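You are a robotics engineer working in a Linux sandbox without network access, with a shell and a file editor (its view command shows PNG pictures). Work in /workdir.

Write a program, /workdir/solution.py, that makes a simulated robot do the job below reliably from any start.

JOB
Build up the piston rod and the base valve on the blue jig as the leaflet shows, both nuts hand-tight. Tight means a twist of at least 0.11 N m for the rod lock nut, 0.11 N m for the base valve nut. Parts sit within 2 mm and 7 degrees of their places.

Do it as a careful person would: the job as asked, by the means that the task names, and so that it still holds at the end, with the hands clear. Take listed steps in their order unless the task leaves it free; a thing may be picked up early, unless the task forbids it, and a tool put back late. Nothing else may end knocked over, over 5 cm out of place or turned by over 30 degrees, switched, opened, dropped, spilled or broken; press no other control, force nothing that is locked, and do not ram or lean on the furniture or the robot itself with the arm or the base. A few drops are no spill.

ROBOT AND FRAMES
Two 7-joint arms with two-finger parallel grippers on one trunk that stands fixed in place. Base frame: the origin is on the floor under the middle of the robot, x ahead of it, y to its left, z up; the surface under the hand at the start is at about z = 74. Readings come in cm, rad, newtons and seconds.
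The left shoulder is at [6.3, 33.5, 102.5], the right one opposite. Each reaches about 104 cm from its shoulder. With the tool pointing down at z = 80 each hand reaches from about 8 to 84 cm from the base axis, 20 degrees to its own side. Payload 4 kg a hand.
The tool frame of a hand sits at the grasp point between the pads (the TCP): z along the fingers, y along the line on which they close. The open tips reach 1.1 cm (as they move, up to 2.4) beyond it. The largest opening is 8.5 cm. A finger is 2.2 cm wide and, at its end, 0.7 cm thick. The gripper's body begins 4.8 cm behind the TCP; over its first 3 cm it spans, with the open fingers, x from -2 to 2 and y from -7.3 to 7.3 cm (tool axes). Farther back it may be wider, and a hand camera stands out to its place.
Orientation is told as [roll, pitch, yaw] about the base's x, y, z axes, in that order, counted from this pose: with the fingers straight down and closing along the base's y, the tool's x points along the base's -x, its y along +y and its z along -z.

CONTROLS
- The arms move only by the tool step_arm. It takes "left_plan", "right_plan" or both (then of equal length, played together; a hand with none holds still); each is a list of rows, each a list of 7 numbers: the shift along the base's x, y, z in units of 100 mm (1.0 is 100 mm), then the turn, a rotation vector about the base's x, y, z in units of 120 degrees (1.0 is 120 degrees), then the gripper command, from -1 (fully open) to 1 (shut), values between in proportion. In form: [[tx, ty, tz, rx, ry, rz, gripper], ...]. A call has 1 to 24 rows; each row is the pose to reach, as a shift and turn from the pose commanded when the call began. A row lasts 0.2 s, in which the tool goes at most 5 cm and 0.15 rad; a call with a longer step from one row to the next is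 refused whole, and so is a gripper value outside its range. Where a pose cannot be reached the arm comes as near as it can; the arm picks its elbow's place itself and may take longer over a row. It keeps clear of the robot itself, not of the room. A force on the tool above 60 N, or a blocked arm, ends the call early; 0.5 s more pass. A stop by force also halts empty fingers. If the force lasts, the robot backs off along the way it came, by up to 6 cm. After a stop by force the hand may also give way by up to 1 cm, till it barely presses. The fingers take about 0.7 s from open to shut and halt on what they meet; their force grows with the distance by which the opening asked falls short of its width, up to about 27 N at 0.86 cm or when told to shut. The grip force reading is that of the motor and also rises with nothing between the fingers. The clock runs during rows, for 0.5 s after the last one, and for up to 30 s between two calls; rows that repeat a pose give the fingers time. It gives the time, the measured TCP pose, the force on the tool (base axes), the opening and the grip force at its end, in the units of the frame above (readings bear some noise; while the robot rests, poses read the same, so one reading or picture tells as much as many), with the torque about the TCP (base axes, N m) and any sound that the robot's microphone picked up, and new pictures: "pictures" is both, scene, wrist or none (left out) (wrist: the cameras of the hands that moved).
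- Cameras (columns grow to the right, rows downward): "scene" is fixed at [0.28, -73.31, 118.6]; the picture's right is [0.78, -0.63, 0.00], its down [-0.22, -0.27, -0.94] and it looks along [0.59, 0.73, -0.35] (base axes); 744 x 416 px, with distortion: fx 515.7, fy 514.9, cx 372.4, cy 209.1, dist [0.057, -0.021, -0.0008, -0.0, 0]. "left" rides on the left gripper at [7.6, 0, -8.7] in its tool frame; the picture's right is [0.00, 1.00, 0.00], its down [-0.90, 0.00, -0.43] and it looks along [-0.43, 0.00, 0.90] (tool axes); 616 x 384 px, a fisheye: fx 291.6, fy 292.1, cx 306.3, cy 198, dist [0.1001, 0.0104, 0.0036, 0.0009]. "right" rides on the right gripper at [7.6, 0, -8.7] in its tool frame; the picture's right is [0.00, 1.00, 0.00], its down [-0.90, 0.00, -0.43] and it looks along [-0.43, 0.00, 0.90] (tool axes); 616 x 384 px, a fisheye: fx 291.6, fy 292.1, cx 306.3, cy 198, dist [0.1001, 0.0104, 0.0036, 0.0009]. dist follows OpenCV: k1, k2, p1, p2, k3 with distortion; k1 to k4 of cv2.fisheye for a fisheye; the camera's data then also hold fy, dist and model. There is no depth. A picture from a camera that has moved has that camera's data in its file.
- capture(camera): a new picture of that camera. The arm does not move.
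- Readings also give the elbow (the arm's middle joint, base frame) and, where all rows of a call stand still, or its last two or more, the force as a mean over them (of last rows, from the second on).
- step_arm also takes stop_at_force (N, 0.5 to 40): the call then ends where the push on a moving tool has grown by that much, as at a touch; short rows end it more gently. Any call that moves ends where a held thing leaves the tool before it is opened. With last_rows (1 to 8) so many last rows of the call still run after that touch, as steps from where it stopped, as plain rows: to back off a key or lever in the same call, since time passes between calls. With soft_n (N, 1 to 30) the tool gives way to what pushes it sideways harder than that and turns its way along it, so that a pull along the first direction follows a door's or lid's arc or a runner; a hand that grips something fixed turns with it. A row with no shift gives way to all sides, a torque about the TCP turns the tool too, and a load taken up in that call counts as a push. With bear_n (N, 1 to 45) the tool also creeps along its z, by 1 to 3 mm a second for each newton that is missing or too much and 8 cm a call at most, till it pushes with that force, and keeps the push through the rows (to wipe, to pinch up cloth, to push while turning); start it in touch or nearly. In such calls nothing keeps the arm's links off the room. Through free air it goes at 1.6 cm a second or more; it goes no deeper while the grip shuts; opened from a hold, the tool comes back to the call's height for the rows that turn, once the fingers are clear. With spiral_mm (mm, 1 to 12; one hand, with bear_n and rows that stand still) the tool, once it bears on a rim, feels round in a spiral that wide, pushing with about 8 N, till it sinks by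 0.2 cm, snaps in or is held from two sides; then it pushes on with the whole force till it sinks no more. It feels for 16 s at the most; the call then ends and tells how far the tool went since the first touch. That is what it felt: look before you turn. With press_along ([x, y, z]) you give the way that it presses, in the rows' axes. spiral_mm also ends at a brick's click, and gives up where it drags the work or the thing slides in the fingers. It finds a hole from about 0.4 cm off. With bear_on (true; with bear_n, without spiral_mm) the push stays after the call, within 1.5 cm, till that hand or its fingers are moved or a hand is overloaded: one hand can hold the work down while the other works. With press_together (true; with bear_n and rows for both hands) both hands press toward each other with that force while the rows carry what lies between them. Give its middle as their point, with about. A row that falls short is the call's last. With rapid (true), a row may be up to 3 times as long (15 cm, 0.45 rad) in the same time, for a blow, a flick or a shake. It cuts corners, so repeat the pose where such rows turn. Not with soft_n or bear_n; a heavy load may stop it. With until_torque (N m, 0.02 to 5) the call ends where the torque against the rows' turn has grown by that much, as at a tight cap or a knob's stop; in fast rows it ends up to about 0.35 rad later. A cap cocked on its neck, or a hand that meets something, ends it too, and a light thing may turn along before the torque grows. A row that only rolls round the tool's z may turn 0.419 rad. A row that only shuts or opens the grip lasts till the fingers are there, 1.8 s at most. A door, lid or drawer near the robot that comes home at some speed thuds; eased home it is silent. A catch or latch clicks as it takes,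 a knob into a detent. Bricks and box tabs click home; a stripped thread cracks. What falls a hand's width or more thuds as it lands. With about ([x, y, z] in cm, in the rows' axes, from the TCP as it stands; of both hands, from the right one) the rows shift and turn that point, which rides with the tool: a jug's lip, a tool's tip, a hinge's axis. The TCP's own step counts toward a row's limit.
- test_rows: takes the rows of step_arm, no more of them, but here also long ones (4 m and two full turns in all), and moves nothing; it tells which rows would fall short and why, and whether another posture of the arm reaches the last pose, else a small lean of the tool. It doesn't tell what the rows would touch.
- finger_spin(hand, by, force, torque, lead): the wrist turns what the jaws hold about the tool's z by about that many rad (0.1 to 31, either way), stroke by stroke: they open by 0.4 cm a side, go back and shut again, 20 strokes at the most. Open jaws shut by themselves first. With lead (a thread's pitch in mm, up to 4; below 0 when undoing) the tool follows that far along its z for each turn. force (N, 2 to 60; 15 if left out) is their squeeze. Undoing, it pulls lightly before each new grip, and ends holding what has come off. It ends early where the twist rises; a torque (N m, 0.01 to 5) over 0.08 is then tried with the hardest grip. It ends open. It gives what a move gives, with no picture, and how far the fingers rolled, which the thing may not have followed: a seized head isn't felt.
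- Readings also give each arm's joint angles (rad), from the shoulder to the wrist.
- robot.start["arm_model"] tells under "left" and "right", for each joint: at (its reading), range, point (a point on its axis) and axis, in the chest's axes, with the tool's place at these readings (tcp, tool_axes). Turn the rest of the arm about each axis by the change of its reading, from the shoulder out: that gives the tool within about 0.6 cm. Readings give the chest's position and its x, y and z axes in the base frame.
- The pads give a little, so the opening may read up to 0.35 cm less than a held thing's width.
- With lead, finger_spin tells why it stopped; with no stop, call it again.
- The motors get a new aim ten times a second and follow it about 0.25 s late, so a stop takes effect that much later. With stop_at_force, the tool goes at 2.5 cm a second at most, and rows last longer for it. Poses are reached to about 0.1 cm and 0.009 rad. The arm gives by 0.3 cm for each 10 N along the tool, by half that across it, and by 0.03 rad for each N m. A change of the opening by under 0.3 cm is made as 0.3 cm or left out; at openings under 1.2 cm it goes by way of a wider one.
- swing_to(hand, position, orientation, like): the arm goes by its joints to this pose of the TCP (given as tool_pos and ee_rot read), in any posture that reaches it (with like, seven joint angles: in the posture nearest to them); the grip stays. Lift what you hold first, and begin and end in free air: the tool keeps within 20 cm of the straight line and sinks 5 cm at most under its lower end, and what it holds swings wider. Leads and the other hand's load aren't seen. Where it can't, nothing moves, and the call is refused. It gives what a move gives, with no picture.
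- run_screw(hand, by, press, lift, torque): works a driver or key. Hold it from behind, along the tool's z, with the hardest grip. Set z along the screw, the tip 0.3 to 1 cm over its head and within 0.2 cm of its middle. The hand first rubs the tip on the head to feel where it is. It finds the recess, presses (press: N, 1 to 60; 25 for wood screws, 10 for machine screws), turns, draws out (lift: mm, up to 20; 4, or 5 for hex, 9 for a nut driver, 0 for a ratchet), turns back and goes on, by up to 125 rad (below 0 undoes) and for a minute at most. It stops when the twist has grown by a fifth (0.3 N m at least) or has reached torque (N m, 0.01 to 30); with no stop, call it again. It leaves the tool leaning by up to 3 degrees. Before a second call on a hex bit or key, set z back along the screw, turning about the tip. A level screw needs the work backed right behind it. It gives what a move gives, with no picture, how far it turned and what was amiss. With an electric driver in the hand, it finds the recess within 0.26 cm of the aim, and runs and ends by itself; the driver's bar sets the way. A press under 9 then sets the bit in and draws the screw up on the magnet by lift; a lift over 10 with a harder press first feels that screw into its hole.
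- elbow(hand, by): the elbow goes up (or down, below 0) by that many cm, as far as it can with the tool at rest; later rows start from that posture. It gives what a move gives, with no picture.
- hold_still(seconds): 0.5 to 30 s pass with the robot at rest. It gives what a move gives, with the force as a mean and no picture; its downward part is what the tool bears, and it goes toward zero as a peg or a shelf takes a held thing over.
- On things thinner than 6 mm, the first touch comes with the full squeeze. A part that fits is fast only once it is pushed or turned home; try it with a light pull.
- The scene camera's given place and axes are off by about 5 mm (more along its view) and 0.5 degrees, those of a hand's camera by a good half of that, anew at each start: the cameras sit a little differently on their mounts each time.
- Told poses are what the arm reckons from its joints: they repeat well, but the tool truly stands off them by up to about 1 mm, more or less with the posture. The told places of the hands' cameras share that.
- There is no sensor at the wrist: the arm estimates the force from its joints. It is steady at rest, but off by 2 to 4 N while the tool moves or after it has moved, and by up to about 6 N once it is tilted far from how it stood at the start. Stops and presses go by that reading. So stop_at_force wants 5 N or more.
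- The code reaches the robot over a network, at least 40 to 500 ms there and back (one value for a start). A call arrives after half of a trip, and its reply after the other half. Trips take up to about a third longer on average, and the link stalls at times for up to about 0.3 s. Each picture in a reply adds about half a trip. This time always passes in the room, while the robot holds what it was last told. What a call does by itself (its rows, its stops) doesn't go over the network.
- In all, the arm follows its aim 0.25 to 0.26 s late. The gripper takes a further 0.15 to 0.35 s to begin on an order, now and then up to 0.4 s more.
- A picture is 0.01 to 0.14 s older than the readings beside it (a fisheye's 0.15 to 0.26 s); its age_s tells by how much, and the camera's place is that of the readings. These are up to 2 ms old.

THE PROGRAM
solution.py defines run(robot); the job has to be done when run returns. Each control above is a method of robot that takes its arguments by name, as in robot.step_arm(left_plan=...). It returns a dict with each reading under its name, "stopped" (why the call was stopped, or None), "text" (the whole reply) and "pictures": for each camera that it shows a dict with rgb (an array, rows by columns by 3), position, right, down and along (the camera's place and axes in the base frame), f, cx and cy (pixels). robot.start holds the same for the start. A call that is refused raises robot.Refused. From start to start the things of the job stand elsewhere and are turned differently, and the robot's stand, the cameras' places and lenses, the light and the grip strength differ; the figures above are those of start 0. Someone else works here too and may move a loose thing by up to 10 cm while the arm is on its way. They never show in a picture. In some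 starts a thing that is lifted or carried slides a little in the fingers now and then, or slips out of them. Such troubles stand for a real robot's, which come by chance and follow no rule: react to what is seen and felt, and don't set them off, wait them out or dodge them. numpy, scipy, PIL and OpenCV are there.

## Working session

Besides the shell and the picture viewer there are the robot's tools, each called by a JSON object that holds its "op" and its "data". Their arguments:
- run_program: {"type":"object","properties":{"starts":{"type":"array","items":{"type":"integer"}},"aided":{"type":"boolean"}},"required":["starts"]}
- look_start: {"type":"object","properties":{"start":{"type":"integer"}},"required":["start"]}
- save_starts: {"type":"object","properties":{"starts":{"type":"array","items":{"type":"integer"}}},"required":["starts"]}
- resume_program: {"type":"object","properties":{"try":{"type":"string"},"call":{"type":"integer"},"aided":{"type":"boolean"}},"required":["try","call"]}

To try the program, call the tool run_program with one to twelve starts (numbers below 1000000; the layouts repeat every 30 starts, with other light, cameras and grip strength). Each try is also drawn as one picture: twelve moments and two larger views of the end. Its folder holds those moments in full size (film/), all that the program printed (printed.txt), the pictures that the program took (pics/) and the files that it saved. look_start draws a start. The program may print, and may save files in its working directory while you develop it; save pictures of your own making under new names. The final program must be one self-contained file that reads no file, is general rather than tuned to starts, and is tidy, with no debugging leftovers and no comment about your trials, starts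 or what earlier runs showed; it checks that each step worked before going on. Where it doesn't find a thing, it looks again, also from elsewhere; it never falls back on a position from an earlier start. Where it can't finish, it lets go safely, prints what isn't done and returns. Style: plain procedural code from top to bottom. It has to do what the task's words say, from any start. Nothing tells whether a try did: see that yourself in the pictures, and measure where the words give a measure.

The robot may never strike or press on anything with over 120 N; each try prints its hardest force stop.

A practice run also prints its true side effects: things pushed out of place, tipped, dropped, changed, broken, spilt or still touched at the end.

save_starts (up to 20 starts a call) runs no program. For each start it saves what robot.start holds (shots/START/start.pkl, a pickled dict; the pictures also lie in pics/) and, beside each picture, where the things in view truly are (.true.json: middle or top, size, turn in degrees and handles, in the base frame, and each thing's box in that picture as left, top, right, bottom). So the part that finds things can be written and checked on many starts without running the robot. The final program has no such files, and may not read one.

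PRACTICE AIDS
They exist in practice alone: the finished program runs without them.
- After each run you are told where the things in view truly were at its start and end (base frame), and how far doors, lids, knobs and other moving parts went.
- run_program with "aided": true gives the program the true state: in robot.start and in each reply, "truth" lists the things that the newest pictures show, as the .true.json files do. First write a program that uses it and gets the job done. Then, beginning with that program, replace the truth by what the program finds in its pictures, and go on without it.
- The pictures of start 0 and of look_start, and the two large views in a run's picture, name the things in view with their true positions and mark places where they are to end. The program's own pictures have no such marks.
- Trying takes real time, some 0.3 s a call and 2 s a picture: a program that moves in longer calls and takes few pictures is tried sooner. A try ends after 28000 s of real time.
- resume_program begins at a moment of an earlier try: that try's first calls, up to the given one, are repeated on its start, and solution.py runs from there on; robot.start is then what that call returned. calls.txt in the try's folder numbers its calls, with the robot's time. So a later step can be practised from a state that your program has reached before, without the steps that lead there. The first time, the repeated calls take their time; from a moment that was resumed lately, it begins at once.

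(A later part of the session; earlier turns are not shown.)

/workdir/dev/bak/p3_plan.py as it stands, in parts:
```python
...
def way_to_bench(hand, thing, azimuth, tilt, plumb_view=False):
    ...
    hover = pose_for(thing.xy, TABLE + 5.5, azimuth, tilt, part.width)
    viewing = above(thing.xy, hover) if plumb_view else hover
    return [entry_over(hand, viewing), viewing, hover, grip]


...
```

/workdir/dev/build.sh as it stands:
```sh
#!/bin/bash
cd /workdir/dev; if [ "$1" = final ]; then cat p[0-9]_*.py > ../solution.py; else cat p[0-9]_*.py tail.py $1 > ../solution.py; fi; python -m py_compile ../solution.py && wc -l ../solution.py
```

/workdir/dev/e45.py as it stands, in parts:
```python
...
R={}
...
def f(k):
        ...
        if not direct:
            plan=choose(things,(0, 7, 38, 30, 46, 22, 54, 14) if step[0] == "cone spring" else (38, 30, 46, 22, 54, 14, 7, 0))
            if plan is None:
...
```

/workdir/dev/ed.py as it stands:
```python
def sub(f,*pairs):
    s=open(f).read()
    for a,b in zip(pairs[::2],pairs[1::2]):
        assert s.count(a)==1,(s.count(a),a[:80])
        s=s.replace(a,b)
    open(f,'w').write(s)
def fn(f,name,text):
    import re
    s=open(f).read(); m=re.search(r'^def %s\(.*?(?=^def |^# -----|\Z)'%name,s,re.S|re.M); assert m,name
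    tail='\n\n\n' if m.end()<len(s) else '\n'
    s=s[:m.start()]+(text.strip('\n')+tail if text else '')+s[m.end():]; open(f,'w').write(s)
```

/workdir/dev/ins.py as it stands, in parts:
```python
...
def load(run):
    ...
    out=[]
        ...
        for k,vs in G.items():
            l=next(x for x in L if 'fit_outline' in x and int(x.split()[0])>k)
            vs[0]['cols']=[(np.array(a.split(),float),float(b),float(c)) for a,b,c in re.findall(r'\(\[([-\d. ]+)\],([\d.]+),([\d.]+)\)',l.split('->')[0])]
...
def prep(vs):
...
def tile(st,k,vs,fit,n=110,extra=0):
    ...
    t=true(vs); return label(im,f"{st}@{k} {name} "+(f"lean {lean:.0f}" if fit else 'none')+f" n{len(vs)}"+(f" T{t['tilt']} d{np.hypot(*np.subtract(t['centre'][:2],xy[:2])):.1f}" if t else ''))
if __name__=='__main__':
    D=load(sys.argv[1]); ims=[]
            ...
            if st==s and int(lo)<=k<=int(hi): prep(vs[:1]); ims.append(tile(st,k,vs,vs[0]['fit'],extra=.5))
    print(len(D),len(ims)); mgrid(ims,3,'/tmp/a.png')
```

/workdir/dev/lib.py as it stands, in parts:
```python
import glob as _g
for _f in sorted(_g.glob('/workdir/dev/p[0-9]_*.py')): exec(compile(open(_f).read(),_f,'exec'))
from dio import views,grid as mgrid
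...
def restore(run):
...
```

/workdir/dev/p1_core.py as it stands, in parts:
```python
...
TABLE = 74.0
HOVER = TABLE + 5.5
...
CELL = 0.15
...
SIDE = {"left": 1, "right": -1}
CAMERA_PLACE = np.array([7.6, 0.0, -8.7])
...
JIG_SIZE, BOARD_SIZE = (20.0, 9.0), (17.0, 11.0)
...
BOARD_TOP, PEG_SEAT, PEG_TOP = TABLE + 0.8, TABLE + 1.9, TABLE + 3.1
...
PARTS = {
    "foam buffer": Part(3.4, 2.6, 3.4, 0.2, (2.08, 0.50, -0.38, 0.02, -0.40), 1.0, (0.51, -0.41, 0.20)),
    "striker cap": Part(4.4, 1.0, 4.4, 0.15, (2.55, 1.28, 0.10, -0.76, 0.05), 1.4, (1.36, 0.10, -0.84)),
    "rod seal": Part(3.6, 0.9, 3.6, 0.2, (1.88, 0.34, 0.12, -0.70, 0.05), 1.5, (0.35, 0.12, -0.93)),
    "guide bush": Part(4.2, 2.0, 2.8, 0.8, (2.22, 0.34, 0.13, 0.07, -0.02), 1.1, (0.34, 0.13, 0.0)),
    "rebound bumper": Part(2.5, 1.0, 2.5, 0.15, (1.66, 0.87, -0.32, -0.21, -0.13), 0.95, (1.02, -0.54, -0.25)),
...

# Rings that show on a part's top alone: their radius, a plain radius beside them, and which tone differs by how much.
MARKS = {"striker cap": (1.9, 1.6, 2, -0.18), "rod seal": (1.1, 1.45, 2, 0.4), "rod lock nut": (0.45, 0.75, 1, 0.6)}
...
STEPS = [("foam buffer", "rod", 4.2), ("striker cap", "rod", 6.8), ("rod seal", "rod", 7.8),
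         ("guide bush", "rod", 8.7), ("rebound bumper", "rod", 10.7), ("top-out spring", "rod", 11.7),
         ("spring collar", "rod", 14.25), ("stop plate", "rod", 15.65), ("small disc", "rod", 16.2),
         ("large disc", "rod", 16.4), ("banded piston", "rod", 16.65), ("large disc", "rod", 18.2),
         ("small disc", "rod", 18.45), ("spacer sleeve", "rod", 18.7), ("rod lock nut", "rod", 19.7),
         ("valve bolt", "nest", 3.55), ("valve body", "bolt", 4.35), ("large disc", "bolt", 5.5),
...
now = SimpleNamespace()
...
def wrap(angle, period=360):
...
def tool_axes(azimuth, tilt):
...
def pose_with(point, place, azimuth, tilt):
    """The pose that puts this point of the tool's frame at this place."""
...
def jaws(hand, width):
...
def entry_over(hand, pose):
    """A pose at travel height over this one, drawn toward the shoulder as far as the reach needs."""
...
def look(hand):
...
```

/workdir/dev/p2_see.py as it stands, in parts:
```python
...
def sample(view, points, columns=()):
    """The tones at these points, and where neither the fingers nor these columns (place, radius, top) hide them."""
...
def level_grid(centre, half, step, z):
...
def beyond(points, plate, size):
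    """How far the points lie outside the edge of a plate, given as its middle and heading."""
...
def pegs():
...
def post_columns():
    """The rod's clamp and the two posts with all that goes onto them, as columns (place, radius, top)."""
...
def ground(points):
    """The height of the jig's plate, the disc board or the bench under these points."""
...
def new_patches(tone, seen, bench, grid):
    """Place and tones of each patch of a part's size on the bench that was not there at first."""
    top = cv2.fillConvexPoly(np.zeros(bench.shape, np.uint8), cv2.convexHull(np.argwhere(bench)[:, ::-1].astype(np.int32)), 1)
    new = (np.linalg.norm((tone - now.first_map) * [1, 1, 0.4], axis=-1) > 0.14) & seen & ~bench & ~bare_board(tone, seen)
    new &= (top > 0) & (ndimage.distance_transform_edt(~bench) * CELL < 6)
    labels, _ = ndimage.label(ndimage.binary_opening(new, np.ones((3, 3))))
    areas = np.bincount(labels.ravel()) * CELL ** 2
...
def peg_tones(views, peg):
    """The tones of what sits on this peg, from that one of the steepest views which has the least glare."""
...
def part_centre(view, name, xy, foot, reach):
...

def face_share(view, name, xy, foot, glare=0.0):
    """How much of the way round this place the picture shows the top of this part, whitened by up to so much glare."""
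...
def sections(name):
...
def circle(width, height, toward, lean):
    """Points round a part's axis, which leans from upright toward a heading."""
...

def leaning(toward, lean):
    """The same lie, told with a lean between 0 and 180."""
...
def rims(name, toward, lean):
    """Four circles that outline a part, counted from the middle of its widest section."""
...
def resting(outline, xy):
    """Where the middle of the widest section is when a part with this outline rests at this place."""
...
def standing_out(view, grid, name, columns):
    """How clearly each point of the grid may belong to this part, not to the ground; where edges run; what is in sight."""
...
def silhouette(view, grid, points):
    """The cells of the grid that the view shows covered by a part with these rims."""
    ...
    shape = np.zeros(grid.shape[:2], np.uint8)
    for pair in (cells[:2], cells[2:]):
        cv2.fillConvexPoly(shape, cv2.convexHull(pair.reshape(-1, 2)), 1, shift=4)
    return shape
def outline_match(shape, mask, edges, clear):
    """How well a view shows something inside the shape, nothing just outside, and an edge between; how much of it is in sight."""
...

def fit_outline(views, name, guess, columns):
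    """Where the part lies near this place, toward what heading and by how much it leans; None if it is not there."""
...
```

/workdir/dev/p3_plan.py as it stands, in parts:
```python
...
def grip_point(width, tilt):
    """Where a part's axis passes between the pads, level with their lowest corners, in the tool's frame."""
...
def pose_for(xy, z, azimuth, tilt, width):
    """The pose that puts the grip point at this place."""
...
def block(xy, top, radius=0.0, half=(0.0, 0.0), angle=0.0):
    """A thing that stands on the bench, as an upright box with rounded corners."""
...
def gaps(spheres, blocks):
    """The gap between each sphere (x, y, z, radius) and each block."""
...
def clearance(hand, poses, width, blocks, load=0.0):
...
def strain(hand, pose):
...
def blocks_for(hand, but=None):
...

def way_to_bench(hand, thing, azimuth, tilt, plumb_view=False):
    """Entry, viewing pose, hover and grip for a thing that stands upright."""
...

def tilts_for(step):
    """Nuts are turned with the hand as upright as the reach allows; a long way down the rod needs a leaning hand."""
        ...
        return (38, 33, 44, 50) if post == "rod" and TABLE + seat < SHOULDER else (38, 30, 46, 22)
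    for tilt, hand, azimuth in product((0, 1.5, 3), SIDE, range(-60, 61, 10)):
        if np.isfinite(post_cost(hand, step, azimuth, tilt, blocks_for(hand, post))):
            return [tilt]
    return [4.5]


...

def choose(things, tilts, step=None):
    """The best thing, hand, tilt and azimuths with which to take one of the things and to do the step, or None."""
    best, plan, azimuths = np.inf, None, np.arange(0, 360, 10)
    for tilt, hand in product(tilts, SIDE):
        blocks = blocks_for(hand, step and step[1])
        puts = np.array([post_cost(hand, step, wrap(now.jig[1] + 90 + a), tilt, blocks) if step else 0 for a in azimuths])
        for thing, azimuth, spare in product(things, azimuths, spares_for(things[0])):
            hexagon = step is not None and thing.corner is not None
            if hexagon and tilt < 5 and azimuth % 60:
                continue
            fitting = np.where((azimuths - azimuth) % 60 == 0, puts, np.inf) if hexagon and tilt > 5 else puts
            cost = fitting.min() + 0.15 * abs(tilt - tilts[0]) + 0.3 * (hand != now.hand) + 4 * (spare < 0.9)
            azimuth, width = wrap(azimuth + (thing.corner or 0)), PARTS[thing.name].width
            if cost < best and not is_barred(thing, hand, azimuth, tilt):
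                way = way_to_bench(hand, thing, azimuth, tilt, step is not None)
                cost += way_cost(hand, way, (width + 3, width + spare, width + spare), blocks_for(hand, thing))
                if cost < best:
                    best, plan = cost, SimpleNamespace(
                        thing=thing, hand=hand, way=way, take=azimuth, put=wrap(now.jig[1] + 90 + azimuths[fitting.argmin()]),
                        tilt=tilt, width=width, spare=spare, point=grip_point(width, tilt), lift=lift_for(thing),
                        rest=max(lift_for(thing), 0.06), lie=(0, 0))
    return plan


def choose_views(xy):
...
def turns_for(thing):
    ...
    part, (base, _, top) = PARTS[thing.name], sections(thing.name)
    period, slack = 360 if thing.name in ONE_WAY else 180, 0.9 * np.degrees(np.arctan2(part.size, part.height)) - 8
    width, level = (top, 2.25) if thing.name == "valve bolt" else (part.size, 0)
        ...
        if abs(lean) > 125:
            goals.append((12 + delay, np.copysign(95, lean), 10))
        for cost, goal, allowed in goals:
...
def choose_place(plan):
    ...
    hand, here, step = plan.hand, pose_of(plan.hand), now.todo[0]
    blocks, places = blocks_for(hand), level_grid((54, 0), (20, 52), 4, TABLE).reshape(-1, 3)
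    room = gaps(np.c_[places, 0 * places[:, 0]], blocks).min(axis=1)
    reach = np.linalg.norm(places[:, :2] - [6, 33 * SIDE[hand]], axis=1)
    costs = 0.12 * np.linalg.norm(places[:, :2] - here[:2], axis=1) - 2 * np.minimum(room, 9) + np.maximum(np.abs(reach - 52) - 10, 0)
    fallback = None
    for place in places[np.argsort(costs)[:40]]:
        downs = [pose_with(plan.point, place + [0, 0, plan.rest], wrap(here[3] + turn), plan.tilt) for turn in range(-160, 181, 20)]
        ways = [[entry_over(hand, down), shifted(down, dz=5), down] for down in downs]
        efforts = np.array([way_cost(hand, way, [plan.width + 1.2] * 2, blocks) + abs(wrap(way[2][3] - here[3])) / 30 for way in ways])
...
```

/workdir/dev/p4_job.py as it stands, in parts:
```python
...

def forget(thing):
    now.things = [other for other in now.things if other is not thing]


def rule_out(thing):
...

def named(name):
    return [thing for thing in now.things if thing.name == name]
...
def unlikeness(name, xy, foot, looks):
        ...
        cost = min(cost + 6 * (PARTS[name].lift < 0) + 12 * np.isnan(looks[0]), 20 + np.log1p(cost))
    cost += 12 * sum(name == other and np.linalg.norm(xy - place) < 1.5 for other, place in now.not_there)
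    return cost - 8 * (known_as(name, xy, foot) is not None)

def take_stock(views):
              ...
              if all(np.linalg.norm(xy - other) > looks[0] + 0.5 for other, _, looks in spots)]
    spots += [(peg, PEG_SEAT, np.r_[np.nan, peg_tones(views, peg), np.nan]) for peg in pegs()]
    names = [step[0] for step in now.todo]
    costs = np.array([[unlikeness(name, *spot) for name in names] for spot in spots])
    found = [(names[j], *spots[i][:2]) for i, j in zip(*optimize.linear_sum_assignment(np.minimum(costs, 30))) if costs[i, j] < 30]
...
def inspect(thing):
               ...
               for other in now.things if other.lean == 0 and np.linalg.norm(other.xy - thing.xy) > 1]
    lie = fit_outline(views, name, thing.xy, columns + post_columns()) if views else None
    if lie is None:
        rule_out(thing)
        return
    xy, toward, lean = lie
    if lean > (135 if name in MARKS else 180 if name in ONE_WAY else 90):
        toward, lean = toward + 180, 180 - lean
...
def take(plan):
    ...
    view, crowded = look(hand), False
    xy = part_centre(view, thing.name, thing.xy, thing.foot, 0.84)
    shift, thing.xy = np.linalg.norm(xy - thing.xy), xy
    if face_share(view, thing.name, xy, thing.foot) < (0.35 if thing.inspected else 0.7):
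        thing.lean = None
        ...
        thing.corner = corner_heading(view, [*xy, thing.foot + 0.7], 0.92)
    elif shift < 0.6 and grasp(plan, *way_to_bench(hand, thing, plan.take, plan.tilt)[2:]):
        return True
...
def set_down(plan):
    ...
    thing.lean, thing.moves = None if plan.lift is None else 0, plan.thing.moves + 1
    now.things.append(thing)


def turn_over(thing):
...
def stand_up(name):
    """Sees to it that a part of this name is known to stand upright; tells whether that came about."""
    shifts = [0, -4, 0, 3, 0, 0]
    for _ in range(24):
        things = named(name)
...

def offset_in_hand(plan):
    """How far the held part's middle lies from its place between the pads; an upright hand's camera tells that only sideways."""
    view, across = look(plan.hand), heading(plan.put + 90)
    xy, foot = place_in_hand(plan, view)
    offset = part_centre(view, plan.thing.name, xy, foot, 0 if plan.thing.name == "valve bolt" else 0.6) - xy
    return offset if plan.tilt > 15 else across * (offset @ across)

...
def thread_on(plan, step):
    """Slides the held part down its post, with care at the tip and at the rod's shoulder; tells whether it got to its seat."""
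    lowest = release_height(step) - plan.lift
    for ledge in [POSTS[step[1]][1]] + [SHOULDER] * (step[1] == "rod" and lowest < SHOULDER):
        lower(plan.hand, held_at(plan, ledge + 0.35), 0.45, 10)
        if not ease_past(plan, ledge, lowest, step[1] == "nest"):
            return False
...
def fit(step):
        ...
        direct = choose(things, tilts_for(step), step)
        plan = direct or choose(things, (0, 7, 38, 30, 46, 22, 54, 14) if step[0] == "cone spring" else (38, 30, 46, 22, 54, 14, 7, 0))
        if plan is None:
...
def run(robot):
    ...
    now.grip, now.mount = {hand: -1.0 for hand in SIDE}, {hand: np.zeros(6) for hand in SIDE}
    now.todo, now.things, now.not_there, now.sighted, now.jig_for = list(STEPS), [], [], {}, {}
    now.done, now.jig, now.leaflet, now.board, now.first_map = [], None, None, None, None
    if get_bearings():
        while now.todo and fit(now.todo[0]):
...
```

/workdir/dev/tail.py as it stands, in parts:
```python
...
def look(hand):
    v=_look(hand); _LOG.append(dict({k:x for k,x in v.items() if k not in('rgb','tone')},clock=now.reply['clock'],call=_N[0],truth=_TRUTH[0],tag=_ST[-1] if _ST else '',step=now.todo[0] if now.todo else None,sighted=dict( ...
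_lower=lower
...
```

```bash
cd /workdir/dev; cat > /tmp/ed1.py <<'E'
import sys; sys.path.insert(0,'/workdir/dev')
from ed import *
sub('p1_core.py',
'''# Rings that show on a part's top alone''','''# How far from upright the tapered parts lean when they lie on their side, and the parts that give in a grip.
ON_SIDE = {"guide bush": 116, "cone spring": 104, "valve bolt": 99}
SOFT = ("foam buffer", "rod seal")

# Rings that show on a part's top alone''')
sub('p2_see.py',
'''    new &= (top > 0) & (ndimage.distance_transform_edt(~bench) * CELL < 6)
''','''    new &= (top > 0) & (ndimage.distance_transform_edt(~bench) * CELL < 6) & (np.hypot(x - 6, np.abs(y) - 33) < 92)
    new &= (x < foot) | (np.maximum(low - y, y - high) > 0.5 * (x - foot))
''',
'''    """Place and tones of each patch of a part's size on the bench that was not there at first."""
''','''    """Place and tones of each patch of a part's size, in reach and off the leaflet, that was not there at first."""
    (foot, low, high), x, y = now.leaflet, grid[..., 0], grid[..., 1]
''',
'''def leaning(toward, lean):''','''def bulk_height(name):
    """About how high over its foot a part's centre of mass lies."""
    base = sections(name)[0]
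    return base / 2 + (PARTS[name].height - base) / 3


def leaning(toward, lean):''',
'''    for pair in (cells[:2], cells[2:]):
        cv2.fillConvexPoly(shape, cv2.convexHull(pair.reshape(-1, 2)), 1, shift=4)''',
'''    for first in range(0, len(cells), 2):
        cv2.fillConvexPoly(shape, cv2.convexHull(cells[first:first + 2].reshape(-1, 2)), 1, shift=4)''')
fn('p2_see.py','fit_outline','''
def fit_outline(views, name, guess, columns, least):
    """Where the part lies near this place, toward what heading and by how much it leans; None if it matches too badly."""
    def lie_of(values):
        toward, lean = values[2:] * 40
        return values[:2] - circle(0, bulk_height(name) - sections(name)[0] / 2, toward, lean)[0, :2], toward, lean

    def shapes(values, count=4):
        xy, toward, lean = lie_of(values)
        outline = rims(name, toward, lean)
        outline += resting(outline, xy)
        return [silhouette(view, grid, outline[:count]) for view in views]

    def mismatch(values):
        matches, shown = np.transpose([outline_match(shape, *mask) for shape, mask in zip(shapes(values), masks)])
        return -matches @ shown / max(shown.sum(), 0.5 * len(views))

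    def improved(values, step, tries):
        simplex = values + np.vstack([np.zeros(4), step * np.eye(4)])
        return optimize.minimize(mismatch, values, method="Nelder-Mead", options=dict(initial_simplex=simplex, maxfev=tries))

    grid = level_grid(guess, (6, 6), 0.07, float(ground(guess)) + 0.5)
    masks = [standing_out(view, grid, name, columns) for view in views]
    away = np.linalg.norm(grid[..., :2] - guess, axis=-1)
    filled = cv2.GaussianBlur(np.mean(masks, axis=0)[0], (0, 0), PARTS[name].size / 0.25) * np.exp(-(away / 5) ** 2)
    start = grid.reshape(-1, 3)[filled.argmax(), :2]
    lies = [(0, 0), (0, 180), *product(range(0, 360, 90), [45]), *product(range(0, 360, 45), [100])]
    fits = sorted((improved(np.r_[start, np.divide(lie, 40)], 0.4, 70) for lie in lies), key=lambda fit: fit.fun)
    best = min((improved(fit.x, 0.2, 160) for fit in fits[:4]), key=lambda fit: fit.fun)
    if -best.fun < least:
        return None
    inside = [sample(view, grid)[0][shape & mask[2] > 0] for view, shape, mask in zip(views, shapes(best.x, 2), masks)]
    if np.linalg.norm((np.median(np.vstack(inside), axis=0) - PARTS[name].spot[1:4]) * [1, 1, 0.5]) > 0.36:
        return None
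    xy, toward, lean = lie_of(best.x)
    return xy, *leaning(toward, lean)
''')
E
python /tmp/ed1.py; cat > e44.py <<'E'
from ins import *
import lib
from multiprocessing import Pool
src=open('p2_see.py').read(); src=src[src.index('def fit_outline'):]
src=src[:src.index('    if -best.fun < least')]+'''    inside = [sample(view, grid)[0][shape & mask[2] > 0] for view, shape, mask in zip(views, shapes(best.x,2), masks)]
    tone=np.median(np.vstack(inside), axis=0) if sum(map(len,inside)) else np.zeros(3)
    xy,toward,lean=lie_of(best.x)
    return (xy, *leaning(toward,lean)), -best.fun, tone-PARTS[name].spot[1:4]
'''
exec(src.replace('def fit_outline','def raw'),lib.__dict__)
D=load(sys.argv[1])
def f(i):
    st,k,vs=D[i]; vs=prep(vs); name,guess,_=vs[0]['target']
    cols=[c for c in vs[0]['cols'] if c[2]<78.19]+post_columns()
    fit,s,dt=lib.raw(vs,name,guess,cols,0); return i,fit,s,dt
if __name__=='__main__':
    with Pool(2) as p: R=p.map(f,range(len(D)))
    pickle.dump(R,open('/tmp/r44b.pkl','wb')); ims=[]
    for i,fit,s,dt in R:
        st,k,vs=D[i]; c=np.linalg.norm(dt*[1,1,.5])
        if s<.56 or c>.28 or vs[0]['fit'] is None:
            prep(vs[:1]); im=tile(st,k,vs,fit,n=80,extra=.8); cv2.putText(im,f's{s:.2f} c{c:.2f} {dt}',(2,76),0,.38,(255,255,0),1); ims.append(im)
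    print(len(ims)); mgrid(ims,4,'/tmp/a.png')
E
time python e44.py 035
```

```text
48
real	2m51.082s
user	5m33.988s
sys	0m1.841s
```

View /tmp/a.png

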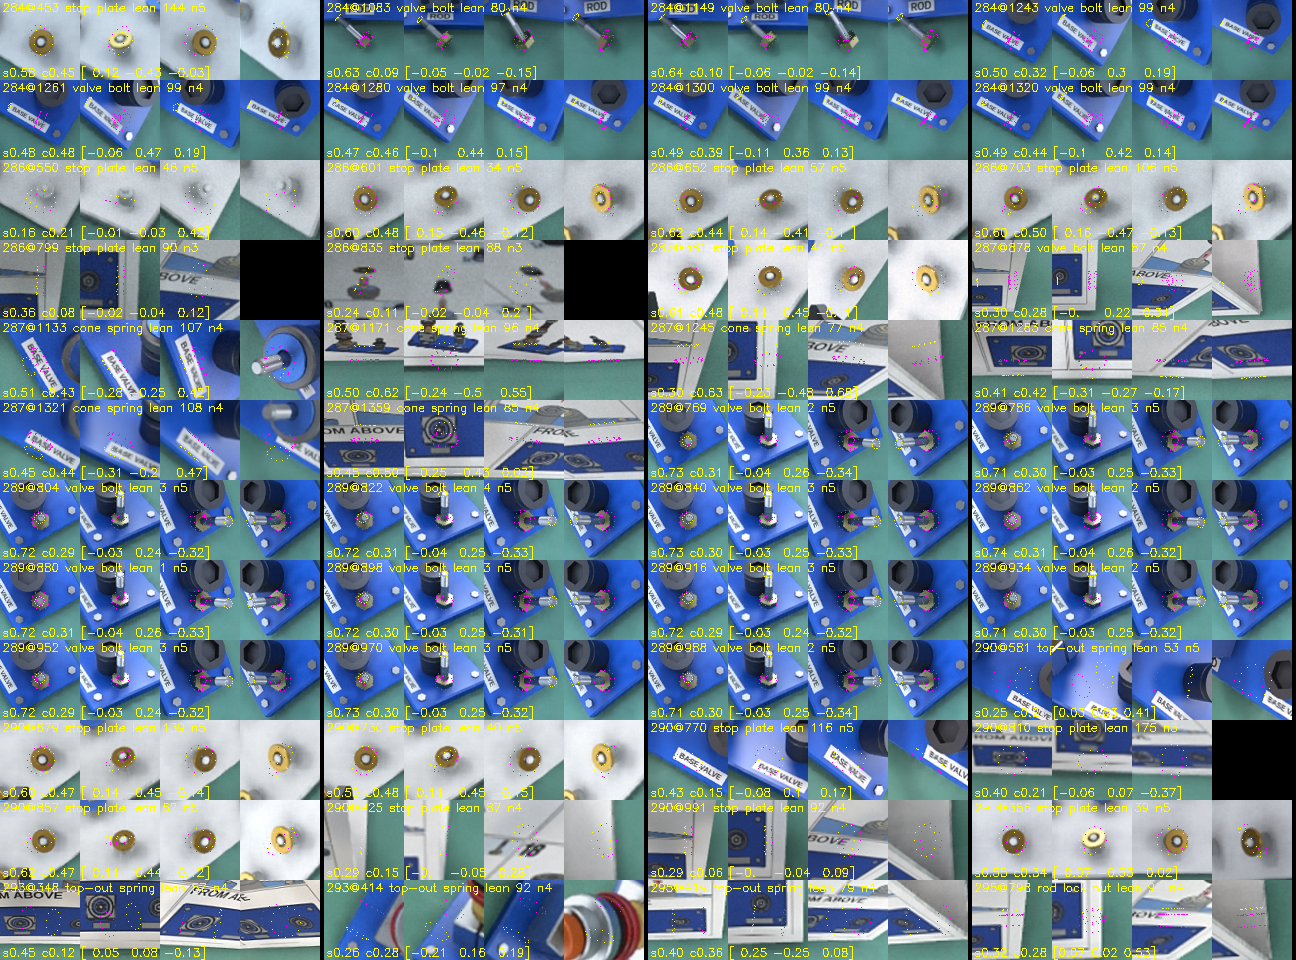

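```bash
cd /workdir/dev; cat > /tmp/ed1.py <<'E'
import sys; sys.path.insert(0,'/workdir/dev')
from ed import *
fn('p3_plan.py','way_to_bench','''
def way_to_bench(hand, thing, point, azimuth, tilt, plumb_view=False):
    """Entry, viewing pose, hover and grip that bring this point of the tool to a thing that stands upright."""
    grip, hover = (pose_with(point, np.array([*thing.xy, z]), azimuth, tilt) for z in (thing.foot + lift_for(thing), HOVER))
    viewing = above(thing.xy, hover) if plumb_view or thing.name == "cone spring" else hover
    return [entry_over(hand, viewing), viewing, hover, grip]
''')
fn('p3_plan.py','choose','''
def choose(things, tilts, step=None):
    """The best thing, hand, tilt and azimuths with which to take one of the things and to do the step, or None."""
    best, plan, azimuths, width = np.inf, None, np.arange(0, 360, 10), PARTS[things[0].name].width
    for tilt, hand in product(tilts, SIDE):
        blocks, asides = blocks_for(hand, step and step[1]), (0, -0.55, 0.55) if step is None and tilt == 0 else (0,)
        puts = np.array([post_cost(hand, step, wrap(now.jig[1] + 90 + a), tilt, blocks) if step else 0 for a in azimuths])
        for thing, azimuth, spare, aside in product(things, azimuths, spares_for(things[0]), asides):
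            hexagon = step is not None and thing.corner is not None
            if hexagon and tilt < 5 and azimuth % 60:
                continue
            fitting = np.where((azimuths - azimuth) % 60 == 0, puts, np.inf) if hexagon and tilt > 5 else puts
            cost = fitting.min() + 0.15 * abs(tilt - tilts[0]) + 0.3 * (hand != now.hand) + 4 * (spare < 0.9) + 8 * abs(aside)
            azimuth, point = wrap(azimuth + (thing.corner or 0)), grip_point(width, tilt) + [aside, 0, 0]
            if cost < best and not is_barred(thing, hand, azimuth, tilt):
                way = way_to_bench(hand, thing, point, azimuth, tilt, step is not None)
                cost += way_cost(hand, way, (width + 3, width + spare, width + spare), blocks_for(hand, thing))
                if cost < best:
                    best, plan = cost, SimpleNamespace(
                        thing=thing, hand=hand, way=way, take=azimuth, put=wrap(now.jig[1] + 90 + azimuths[fitting.argmin()]),
                        tilt=tilt, width=width, spare=spare, point=point, lift=lift_for(thing),
                        rest=max(lift_for(thing), 0.06), lie=(0, 0))
    return plan
''')
sub('p3_plan.py',
'''    for tilt, hand, azimuth in product((0, 1.5, 3), SIDE, range(-60, 61, 10)):
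        if np.isfinite(post_cost(hand, step, azimuth, tilt, blocks_for(hand, post))):
            return [tilt]
    return [4.5]
''','''    return [next((tilt for tilt in (0, 1.5, 3) if hands_for(step, tilt)), 4.5)]
''',
'''def tilts_for(step):''','''def hands_for(step, tilt):
    """The hands that can do a step with this tilt."""
    return [hand for hand in SIDE if any(np.isfinite(post_cost(hand, step, azimuth, tilt, blocks_for(hand, step[1])))
                                         for azimuth in range(-90, 91, 10))]


def tilts_for(step):''',
'''0.9 * np.degrees(np.arctan2(part.size, part.height)) - 8''','''0.9 * np.degrees(np.arctan2(part.size / 2, bulk_height(thing.name))) - 8''',
'''np.copysign(95, lean), 10))''','''np.copysign(ON_SIDE.get(thing.name, 93), lean), 10))''',
'''    blocks, places = blocks_for(hand), level_grid((54, 0), (20, 52), 4, TABLE).reshape(-1, 3)
    room = gaps(np.c_[places, 0 * places[:, 0]], blocks).min(axis=1)
    reach = np.linalg.norm(places[:, :2] - [6, 33 * SIDE[hand]], axis=1)
    costs = 0.12 * np.linalg.norm(places[:, :2] - here[:2], axis=1) - 2 * np.minimum(room, 9) + np.maximum(np.abs(reach - 52) - 10, 0)
    fallback = None
''','''    blocks, places = blocks_for(hand), level_grid((54, 0), (20, 52), 4, TABLE).reshape(-1, 3)
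    room = gaps(np.c_[places, 0 * places[:, 0]], blocks + [block(plan.thing.xy, TABLE, 1)]).min(axis=1)
    stretch = {side: np.maximum(np.abs(np.linalg.norm(places[:, :2] - [6, 33 * SIDE[side]], axis=1) - 52) - 10, 0) for side in SIDE}
    fitters = hands_for(step, tilts_for(step)[0]) or [hand]
    costs = 0.12 * np.linalg.norm(places[:, :2] - here[:2], axis=1) - 2 * np.minimum(room, 9) + 99 * (room < 2.5)
    costs += stretch[hand] + np.min([stretch[side] for side in fitters], axis=0)
    fallback = None
''')
sub('p4_job.py',
'''    cost += 12 * sum(name == other and np.linalg.norm(xy - place) < 1.5 for other, place in now.not_there)
    return cost - 8 * (known_as(name, xy, foot) is not None)''',
'''    return cost + 12 * times_missed(name, xy) - 8 * (known_as(name, xy, foot) is not None)''',
'''def named(name):''','''def times_missed(name, xy):
    return sum(name == other and np.linalg.norm(xy - place) < 1.5 for other, place in now.not_there)


def named(name):''',
'''    spots += [(peg, PEG_SEAT, np.r_[np.nan, peg_tones(views, peg), np.nan]) for peg in pegs()]
''','''    spots += [(peg, PEG_SEAT, np.r_[np.nan, peg_tones(views, peg), np.nan]) for peg in pegs()
              if all(np.linalg.norm(peg - xy) > 1.5 for xy in now.bare_pegs)]
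''',
'''    lie = fit_outline(views, name, thing.xy, columns + post_columns()) if views else None
    if lie is None:
        rule_out(thing)
        return
    xy, toward, lean = lie
''','''    least = 0.44 if times_missed(name, thing.xy) else 0.54
    lie = fit_outline(views, name, thing.xy, columns + post_columns(), least) if views else None
    if lie is None:
        rule_out(thing)
        return
    xy, toward, lean = lie
    if thing.foot == PEG_SEAT and np.linalg.norm(xy - thing.xy) < 1.3:
        thing.lean, thing.inspected = 0, True
        return
''',
'''        forget(thing)
        return True
    thing.lean = None''','''        forget(thing)
        now.bare_pegs += [thing.xy] * (thing.foot == PEG_SEAT)
        return True
    thing.lean = None''',
'''    if face_share(view, thing.name, xy, thing.foot) < (0.35 if thing.inspected else 0.7):''',
'''    if not thing.inspected and face_share(view, thing.name, xy, thing.foot) < 0.7:''',
'''way_to_bench(hand, thing, plan.take, plan.tilt)''','''way_to_bench(hand, thing, plan.point, plan.take, plan.tilt)''',
'''    now.things.append(thing)
''','''    now.things.append(thing)
    now.surveyed_for = None
''',
'''    shifts = [0, -4, 0, 3, 0, 0]
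    for _ in range(24):''','''    shifts = [0, 0, -4, 0, 3, 0, -4, 0, 3]
    for _ in range(32):''',
'''    lowest = release_height(step) - plan.lift
''','''    lowest = release_height(step) - plan.lift
    if step[0] in SOFT:
        jaws(plan.hand, plan.width - 0.3)
''',
'''    now.todo, now.things, now.not_there, now.sighted, now.jig_for = list(STEPS), [], [], {}, {}
    now.done, now.jig, now.leaflet, now.board, now.first_map = [], None, None, None, None
''','''    now.todo, now.done, now.things, now.not_there, now.bare_pegs = list(STEPS), [], [], [], []
    now.jig, now.leaflet, now.board, now.first_map, now.sighted, now.jig_for = None, None, None, None, {}, {}
''')
E
python /tmp/ed1.py; python e45.py 2 17 1 11; python e39.py
```

```text
[9]
2 033 jig [65. -7.] nut:move t38 21s
17 035 jig [60.  3.] spring:move t22 cone spring[66.  0.]:NONE turn False 34s
1 033 jig [ 65. -12.] nut:move t38 nut:move t38 21s
11 034 jig [70.  3.] nut:move t38 20s
valve bolt 99: [l az9 -12->68 pt[0.85 1.95] rest 2.9 lie 0,0 0.1s 0.9s] [ 46. -12.] -11 
valve bolt 99: [r az9 -12->68 pt[0.85 2.25] rest 2.9 lie 0,0 0.5s 0.9s] [ 46. -12.] -11 
valve bolt 99: [r az-75 -12->68 pt[0.   2.25] rest 2.9 lie 0,0 0.2s 1.1s] [ 66. -44.] -35 
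valve bolt 99: [l az-10 60->-39 pt[-0.85  1.95] rest 2.7 lie 0,0 0.2s 0.9s] [ 38. -20.] 30 
striker cap 180: [r az150 -44->76 pt[0.45 2.01] rest 4.1 lie 0,0 1.6s 1.2s] [34.  0.] 90 
rod seal 180: [r az150 -44->76 pt[0.85 2.12] rest 4.5 lie 0,0 4.1s 1.1s] [34.  0.] 90 
foam buffer 180: [l az-30 44->-43 pt[0.   1.34] rest 1.8 lie 0,267 1.8s 0.4s] [34. -8.] -150 [l az-150 -36->48 pt[-0.45  1.84] rest 0.9 lie 0,0 0.4s 0.8s] [ 34. -20.] -90 
guide bush 180: [l az-30 44->-20 pt[0.   1.24] rest 2.1 lie 0,244 3.1s 0.4s] [34. -8.] 170 [l az-10 60->-32 pt[0.   1.74] rest 1.2 lie 0,0 0.3s 0.8s] [ 34. -20.] 30 
guide bush 116: [r az70 -4->60 pt[0.85 1.74] rest 2.0 lie 0,0 4.1s 0.8s] [ 46. -20.] 110 
cone spring 180: [l az-60 36->-40 pt[0.   2.23] rest 1.2 lie 0,256 3.0s 0.5s] [34. -8.] 40 [r az40 -12->60 pt[-0.85  1.93] rest 0.7 lie 0,0 0.5s 1.1s] [ 46. -20.] 60 
cone spring 104: [l az-160 -20->60 pt[-0.85  2.23] rest 0.6 lie 0,0 0.5s 0.8s] [ 34. -12.] -100 
rod lock nut 180: [r az150 -28->59 pt[0.   2.24] rest 1.1 lie 0,93 2.0s 0.5s] [34.  0.] 150 [r az150 -20->60 pt[-0.45  2.24] rest 0.8 lie 0,0 0.4s 0.5s] [42. -4.] -10 
base valve nut 90: [l az-60 36->-32 pt[0.   2.24] rest 0.9 lie 0,0 0.9s 0.4s] [34. -8.] -120 
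large disc 52: [r az20 12->48 pt[-0.85  1.9 ] rest 0.6 lie 0,0 0.8s 0.8s] [ 46. -20.] 60 
top-out spring 90: [l az-160 -28->62 pt[0.   1.92] rest 1.4 lie 0,0 0.6s 0.8s] [ 34. -12.] -100 
```

```bash
cd /workdir/dev; cat > t4.py <<'E'
from lib import *
import lib
restore('035_start287')
print(now.jig,now.leaflet,now.board)
for step in STEPS[:18]:
    forget(named(step[0])[0]); now.done.append(now.todo.pop(0))
th=named('cone spring')[0]; print(th.xy,[(t.name,t.xy) for t in now.things])
for h in SIDE:
  B=blocks_for(h,th)
  for tilt in (0,7,14,22,38):
    o=[]
    for az in range(-180,180,10):
      for aside in (0,-.55,.55):
        pt=grip_point(1.9,tilt)+[aside,0,0]; way=way_to_bench(h,th,pt,az,tilt)
        if not all(np.isfinite(strain(h,p)) for p in way): continue
        g=[[min(clearance(h,np.linspace(a,b,4),w,[bl]) for a,b,w in [s]) for s in zip(way,way[1:],(4.9,1.9,1.9))] for bl in B[12:]+B[:1]]
        g=np.array(g); k=np.unravel_index(g.argmin(),g.shape); o.append((round(g.min(),2),az,aside,k[1],np.round((B[12:]+B[:1])[k[0]],1)[[0,1,6,7]].tolist()))
    print(h,tilt,sorted(o)[::-1][:3])
E
python t4.py 2>&1 | sed 's/np.float64//g; s/np.int64//g'
```

```text
(array([60.03,  2.97]), 89.9) [77.45, -32.85, 10.35] (array([ 66.8 , -17.85]), 118.0)
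[65.78  0.02] [('base valve nut', array([52.57, 12.86])), ('cone spring', array([65.78,  0.02]))]
left 0 [((-0.36), -140, 0.55, (2), [60.0, 3.0, 0.0, 75.2]), ((-0.39), 20, -0.55, (1), [60.0, -2.5, 1.0, 81.6]), ((-0.47), 20, 0, (2), [60.0, 3.0, 0.0, 75.2])]
left 7 [((-0.51), -130, 0, (2), [60.0, 3.0, 0.0, 75.2]), ((-0.53), -130, -0.55, (2), [60.0, 3.0, 0.0, 75.2]), ((-0.56), -130, 0.55, (2), [60.0, 3.0, 0.0, 75.2])]
left 14 [((-0.39), 20, -0.55, (1), [60.0, -2.5, 1.0, 81.6]), ((-0.43), 20, 0, (1), [60.0, -2.5, 1.0, 81.6]), ((-0.45), -130, 0.55, (2), [60.0, 3.0, 0.0, 75.2])]
left 22 [((-0.06), 30, -0.55, (2), [60.0, 7.5, 2.1, 84.7]), ((-0.15), 40, -0.55, (2), [60.0, 3.0, 0.0, 75.2]), ((-0.31), 50, -0.55, (2), [60.0, 3.0, 0.0, 75.2])]
left 38 [((-0.59), -90, -0.55, (2), [60.0, 7.5, 2.2, 81.8]), ((-1.06), -90, 0, (2), [60.0, 7.5, 2.2, 81.8]), ((-1.19), 40, -0.55, (2), [60.0, -2.5, 1.0, 81.6])]
right 0 [((-0.39), 20, -0.55, (1), [60.0, -2.5, 1.0, 81.6]), ((-0.47), 20, 0, (2), [60.0, 3.0, 0.0, 75.2]), ((-0.55), 30, -0.55, (1), [60.0, -2.5, 1.0, 81.6])]
right 7 [((-0.58), 120, 0.55, (2), [60.0, 3.0, 0.0, 75.2]), ((-0.59), 20, 0, (1), [60.0, -2.5, 1.0, 81.6]), ((-0.59), 20, -0.55, (1), [60.0, -2.5, 1.0, 81.6])]
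right 14 [((-0.39), 20, -0.55, (1), [60.0, -2.5, 1.0, 81.6]), ((-0.43), 20, 0, (1), [60.0, -2.5, 1.0, 81.6]), ((-0.45), 130, 0.55, (2), [60.0, 3.0, 0.0, 75.2])]
right 22 [((-0.06), 30, -0.55, (2), [60.0, 7.5, 2.1, 84.7]), ((-0.15), 40, -0.55, (2), [60.0, 3.0, 0.0, 75.2]), ((-0.31), 50, -0.55, (2), [60.0, 3.0, 0.0, 75.2])]
right 38 [((-0.45), 120, -0.55, (2), [60.0, 3.0, 0.0, 75.2]), ((-0.45), 110, -0.55, (2), [60.0, 3.0, 0.0, 75.2]), ((-0.47), 120, 0, (2), [60.0, 3.0, 0.0, 75.2])]
```

```bash
cd /workdir/dev; cat > /tmp/ed1.py <<'E'
import sys; sys.path.insert(0,'/workdir/dev')
from ed import *
sub('p3_plan.py','''if plumb_view or thing.name == "cone spring" else hover''','''if plumb_view else hover''')
sub('p4_job.py',
'''    xy = part_centre(view, thing.name, thing.xy, thing.foot, 0.84)
    shift, thing.xy = np.linalg.norm(xy - thing.xy), xy
''','''    xy = thing.xy + offset_of(view, thing.name, thing.xy, thing.foot, 0.84)
    shift, thing.xy = np.linalg.norm(xy - thing.xy), xy
''')
fn('p4_job.py','offset_in_hand','''
def offset_in_hand(plan):
    """How far the held part's middle lies from its place between the pads."""
    view, name = look(plan.hand), plan.thing.name
    return offset_of(view, name, *place_in_hand(plan, view), 0 if name == "valve bolt" else 0.6)
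''')
sub('p2_see.py','''def face_share(''','''def offset_of(view, name, xy, foot, reach):
    """How far an upright part stands from this place; a slanting view tells that only sideways."""
    offset, ray = part_centre(view, name, xy, foot, reach) - xy, xy - view["place"][:2]
    return offset - ray * (offset @ ray) / (ray @ ray) * (np.linalg.norm(ray) > 4.5)


def face_share(''')
E
python /tmp/ed1.py; python - <<'E'
import sys; sys.path.insert(0,'/workdir/dev')
from lib import *
for t in (0,3,7,14,15,22,30,38,46,54):
    p=pose_for(np.zeros(2),74,0,t,2); print(t,(p[:3]+tool_axes(0,t)@CAMERA_PLACE).round(1),end='; ')
E
python e45.py 17 19
```

```text
0 [ 7.6  0.  85.1]; 3 [ 7.1  0.  85.6]; 7 [ 6.4  0.  86.1]; 14 [ 5.1  0.  86.9]; 15 [ 4.9  0.  87. ]; 22 [ 3.4  0.  87.6]; 30 [ 1.7  0.  88. ]; 38 [ 0.   0.  88.1]; 46 [-2.  0. 88.]; 54 [-3.9  0.  87.6]; [9]
17 035 jig [60.  3.] spring:move t22 spring:move t14 spring:gap0.15 30s
19 035 jig [60.  3.] spring:move t0 24s
```

```bash
cd /workdir/dev; sed -i 's/for tilt in (0,7,14,22,38)/for tilt in (0,7,14)/' t4.py; python t4.py 2>&1 | sed 's/np.float64//g; s/np.int64//g'
```

```text
(array([60.03,  2.97]), 89.9) [77.45, -32.85, 10.35] (array([ 66.8 , -17.85]), 118.0)
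[65.78  0.02] [('base valve nut', array([52.57, 12.86])), ('cone spring', array([65.78,  0.02]))]
left 0 [((0.53), 0, -0.55, (2), [60.0, 3.0, 0.0, 75.2]), ((0.48), -180, 0.55, (2), [60.0, 7.5, 1.6, 92.2]), ((0.29), -10, -0.55, (2), [60.0, 3.0, 0.0, 75.2])]
left 7 [((0.61), 0, -0.55, (2), [60.0, 3.0, 0.0, 75.2]), ((0.37), -10, -0.55, (2), [60.0, 3.0, 0.0, 75.2]), ((0.36), 10, -0.55, (2), [60.0, 3.0, 0.0, 75.2])]
left 14 [((0.69), 0, -0.55, (2), [60.0, 3.0, 0.0, 75.2]), ((0.44), -10, -0.55, (2), [60.0, 3.0, 0.0, 75.2]), ((0.27), 10, -0.55, (2), [60.0, 7.5, 2.1, 84.7])]
right 0 [((0.53), 0, -0.55, (2), [60.0, 3.0, 0.0, 75.2]), ((0.48), -180, 0.55, (2), [60.0, 7.5, 1.6, 92.2]), ((0.29), -10, -0.55, (2), [60.0, 3.0, 0.0, 75.2])]
right 7 [((0.61), 0, -0.55, (2), [60.0, 3.0, 0.0, 75.2]), ((0.37), -10, -0.55, (2), [60.0, 3.0, 0.0, 75.2]), ((0.36), 10, -0.55, (2), [60.0, 3.0, 0.0, 75.2])]
right 14 [((0.69), 0, -0.55, (2), [60.0, 3.0, 0.0, 75.2]), ((0.44), -10, -0.55, (2), [60.0, 3.0, 0.0, 75.2]), ((0.27), 10, -0.55, (2), [60.0, 7.5, 2.1, 84.7])]
```

```bash
cd /workdir/dev; cat > /tmp/ed1.py <<'E'
import sys; sys.path.insert(0,'/workdir/dev')
from ed import *
sub('p4_job.py','''choose(things, (0, 7, 38, 30, 46, 22, 54, 14) if step[0] == "cone spring" else (38, 30, 46, 22, 54, 14, 7, 0))''',
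'''choose(things, (0, 7, 38) if step[0] == "cone spring" else (38, 30, 46, 22, 54, 14, 7, 0))''')
sub('e45.py','(0, 7, 38, 30, 46, 22, 54, 14)','(0, 7, 38)')
E
python /tmp/ed1.py; cat > e46.py <<'E'
# planner stress test: parts at awkward places
from e45 import *
def g(seed):
    rng=np.random.default_rng(seed); k=rng.choice(sorted(R)); restore(R[k]); i=rng.choice([i for i,s in enumerate(STEPS) if PARTS[s[0]].lift>0])
    for step in STEPS[:i]: forget(named(step[0])[0]); now.done.append(now.todo.pop(0))
    step=STEPS[i]; th=named(step[0])[0]; r=PARTS[step[0]].size/2; kind=rng.choice(['jig','board','leaf'],p=[.5,.2,.3])
    while True:
        xy=rng.uniform([30,-55],[95,55]); f,lo,hi=now.leaflet
        d=dict(jig=beyond(xy,now.jig,JIG_SIZE)-r,board=beyond(xy,now.board,BOARD_SIZE)-r,leaf=max(f-xy[0],lo-xy[1],xy[1]-hi)-r)
        if min(d.values())>.05 and d[kind]<1.5 and np.hypot(xy[0]-6,abs(xy[1])-33)<90 and all(np.linalg.norm(xy-t.xy)>5 for t in now.things if t is not th): break
    th.xy=xy; res='direct'
    if not choose([th],tilts_for(step),step):
        res='move'; plan=choose([th],(0, 7, 38) if step[0] == "cone spring" else (38, 30, 46, 22, 54, 14, 7, 0))
        if plan is None: plan=choose_turn(th); res='turn' if plan else 'NONE'
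        if plan:
            forget(th); lib.pose_of=lambda h:plan.way[-2]; r=choose_place(plan)
            if r is None or not choose([r[0]],tilts_for(step),step): res+=' NOPLACE'
    return kind,res,f'{seed} L{k} {step[0]} {kind} d{d[kind]:.1f} rel jig {(xy-now.jig[0]).round(1)} leaf {xy[0]-f:.1f},{xy[1]-lo:.1f},{xy[1]-hi:.1f} {res}'
if __name__=='__main__':
    from collections import Counter
    with Pool(2) as p: O=p.map(g,range(int(sys.argv[1]),int(sys.argv[2])),1)
    print(Counter(o[:2] for o in O)); [print(o[2]) for o in O if o[1] not in('direct','move')]
E
time python e46.py 0 160 | sed 's/np.str_//g'
```

```text
Counter({(('jig'), 'direct'): 52, (('board'), 'direct'): 34, (('leaf'), 'NONE'): 23, (('leaf'), 'direct'): 16, (('jig'), 'move'): 16, (('leaf'), 'turn'): 8, (('leaf'), 'move'): 5, (('board'), 'move'): 4, (('jig'), 'NONE'): 1, (('board'), 'NONE'): 1})
5 L20 valve body leaf d0.7 rel jig [ 29.9 -35.8] leaf 12.4,-2.5,-45.4 NONE
7 L28 spacer sleeve leaf d1.4 rel jig [ 21.8 -33.5] leaf 4.7,-2.3,-45.5 NONE
8 L21 rebound bumper leaf d0.9 rel jig [24.1  8.3] leaf 6.4,46.3,2.2 NONE
12 L18 guide bush leaf d0.8 rel jig [ 27.9 -38.1] leaf 10.4,-2.9,-45.5 NONE
13 L26 cone spring leaf d0.5 rel jig [ 24. -39.] leaf 6.8,-1.5,-45.5 NONE
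18 L26 top-out spring leaf d1.5 rel jig [ 30.1 -40. ] leaf 12.8,-2.6,-46.5 NONE
19 L18 top-out spring leaf d0.7 rel jig [15.8  6.3] leaf -1.8,41.5,-1.1 turn
31 L16 cone spring jig d0.1 rel jig [5.7 3.9] leaf -11.8,44.1,0.6 NONE
41 L20 base valve nut leaf d1.1 rel jig [ 15.5 -30.4] leaf -2.1,2.9,-40.0 NONE
45 L27 spacer sleeve board d0.1 rel jig [ 15.6 -24. ] leaf -1.7,5.5,-37.3 NONE
47 L2 valve bolt leaf d0.1 rel jig [17.  -6.4] leaf -1.0,27.9,-15.0 turn
53 L22 foam buffer leaf d0.1 rel jig [ 14.7 -13.2] leaf -1.8,23.3,-19.3 NONE
59 L23 spacer sleeve leaf d1.1 rel jig [ 21.9 -48. ] leaf 5.1,-2.0,-45.9 NONE
61 L13 top-out spring leaf d1.2 rel jig [20.3  6.9] leaf 3.1,44.6,2.3 turn
70 L19 top-out spring leaf d0.2 rel jig [31.3  9.2] leaf 12.6,44.2,1.3 NONE
78 L22 top-out spring leaf d1.2 rel jig [21.8  8.3] leaf 5.3,44.9,2.3 NONE
82 L21 base valve nut leaf d0.3 rel jig [17.8  7.4] leaf 0.1,45.3,1.2 turn
84 L19 valve bolt leaf d0.1 rel jig [ 17.7 -11.3] leaf -1.1,23.7,-19.2 turn
88 L15 rod seal leaf d0.3 rel jig [15.3 -0.2] leaf -2.1,35.8,-7.7 NONE
89 L25 spacer sleeve leaf d1.5 rel jig [ 21.3 -36.5] leaf 3.7,-2.4,-45.3 NONE
95 L14 banded piston leaf d0.3 rel jig [14.5 -5.5] leaf -1.9,33.4,-9.9 turn
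96 L24 valve bolt leaf d1.2 rel jig [ 27.2 -38.7] leaf 10.3,-2.2,-44.9 NONE
98 L10 base valve nut leaf d0.7 rel jig [ 14.9 -22.8] leaf -1.6,9.1,-33.8 NONE
105 L8 spacer sleeve leaf d0.1 rel jig [17.  -6.6] leaf -1.0,25.5,-17.6 NONE
112 L5 striker cap leaf d0.4 rel jig [ 32.7 -39.5] leaf 14.9,-2.6,-46.1 NONE
116 L6 rod seal leaf d0.3 rel jig [15.2  2.9] leaf -2.1,39.8,-2.8 NONE
118 L12 base valve nut leaf d0.8 rel jig [ 20.5 -38.7] leaf 2.3,-1.8,-44.4 NONE
124 L26 valve bolt leaf d0.3 rel jig [16.6  7.7] leaf -0.6,45.2,1.2 turn
126 L8 foam buffer leaf d1.0 rel jig [ 32.5 -34.8] leaf 14.5,-2.7,-45.7 NONE
138 L19 spacer sleeve leaf d1.3 rel jig [16.5 -8.4] leaf -2.2,26.6,-16.3 NONE
141 L12 valve bolt leaf d0.7 rel jig [16.6 -9.7] leaf -1.6,27.3,-15.3 turn
150 L16 foam buffer leaf d0.9 rel jig [21.4  5.9] leaf 4.0,46.1,2.6 NONE
158 L13 base valve nut leaf d0.7 rel jig [26.3  6.2] leaf 9.0,43.9,1.6 NONE
real	5m9.774s
user	10m8.127s
sys	0m1.450s
```

```bash
cd /workdir/dev; ./build.sh x9.py
```

```text
1505 ../solution.py
```

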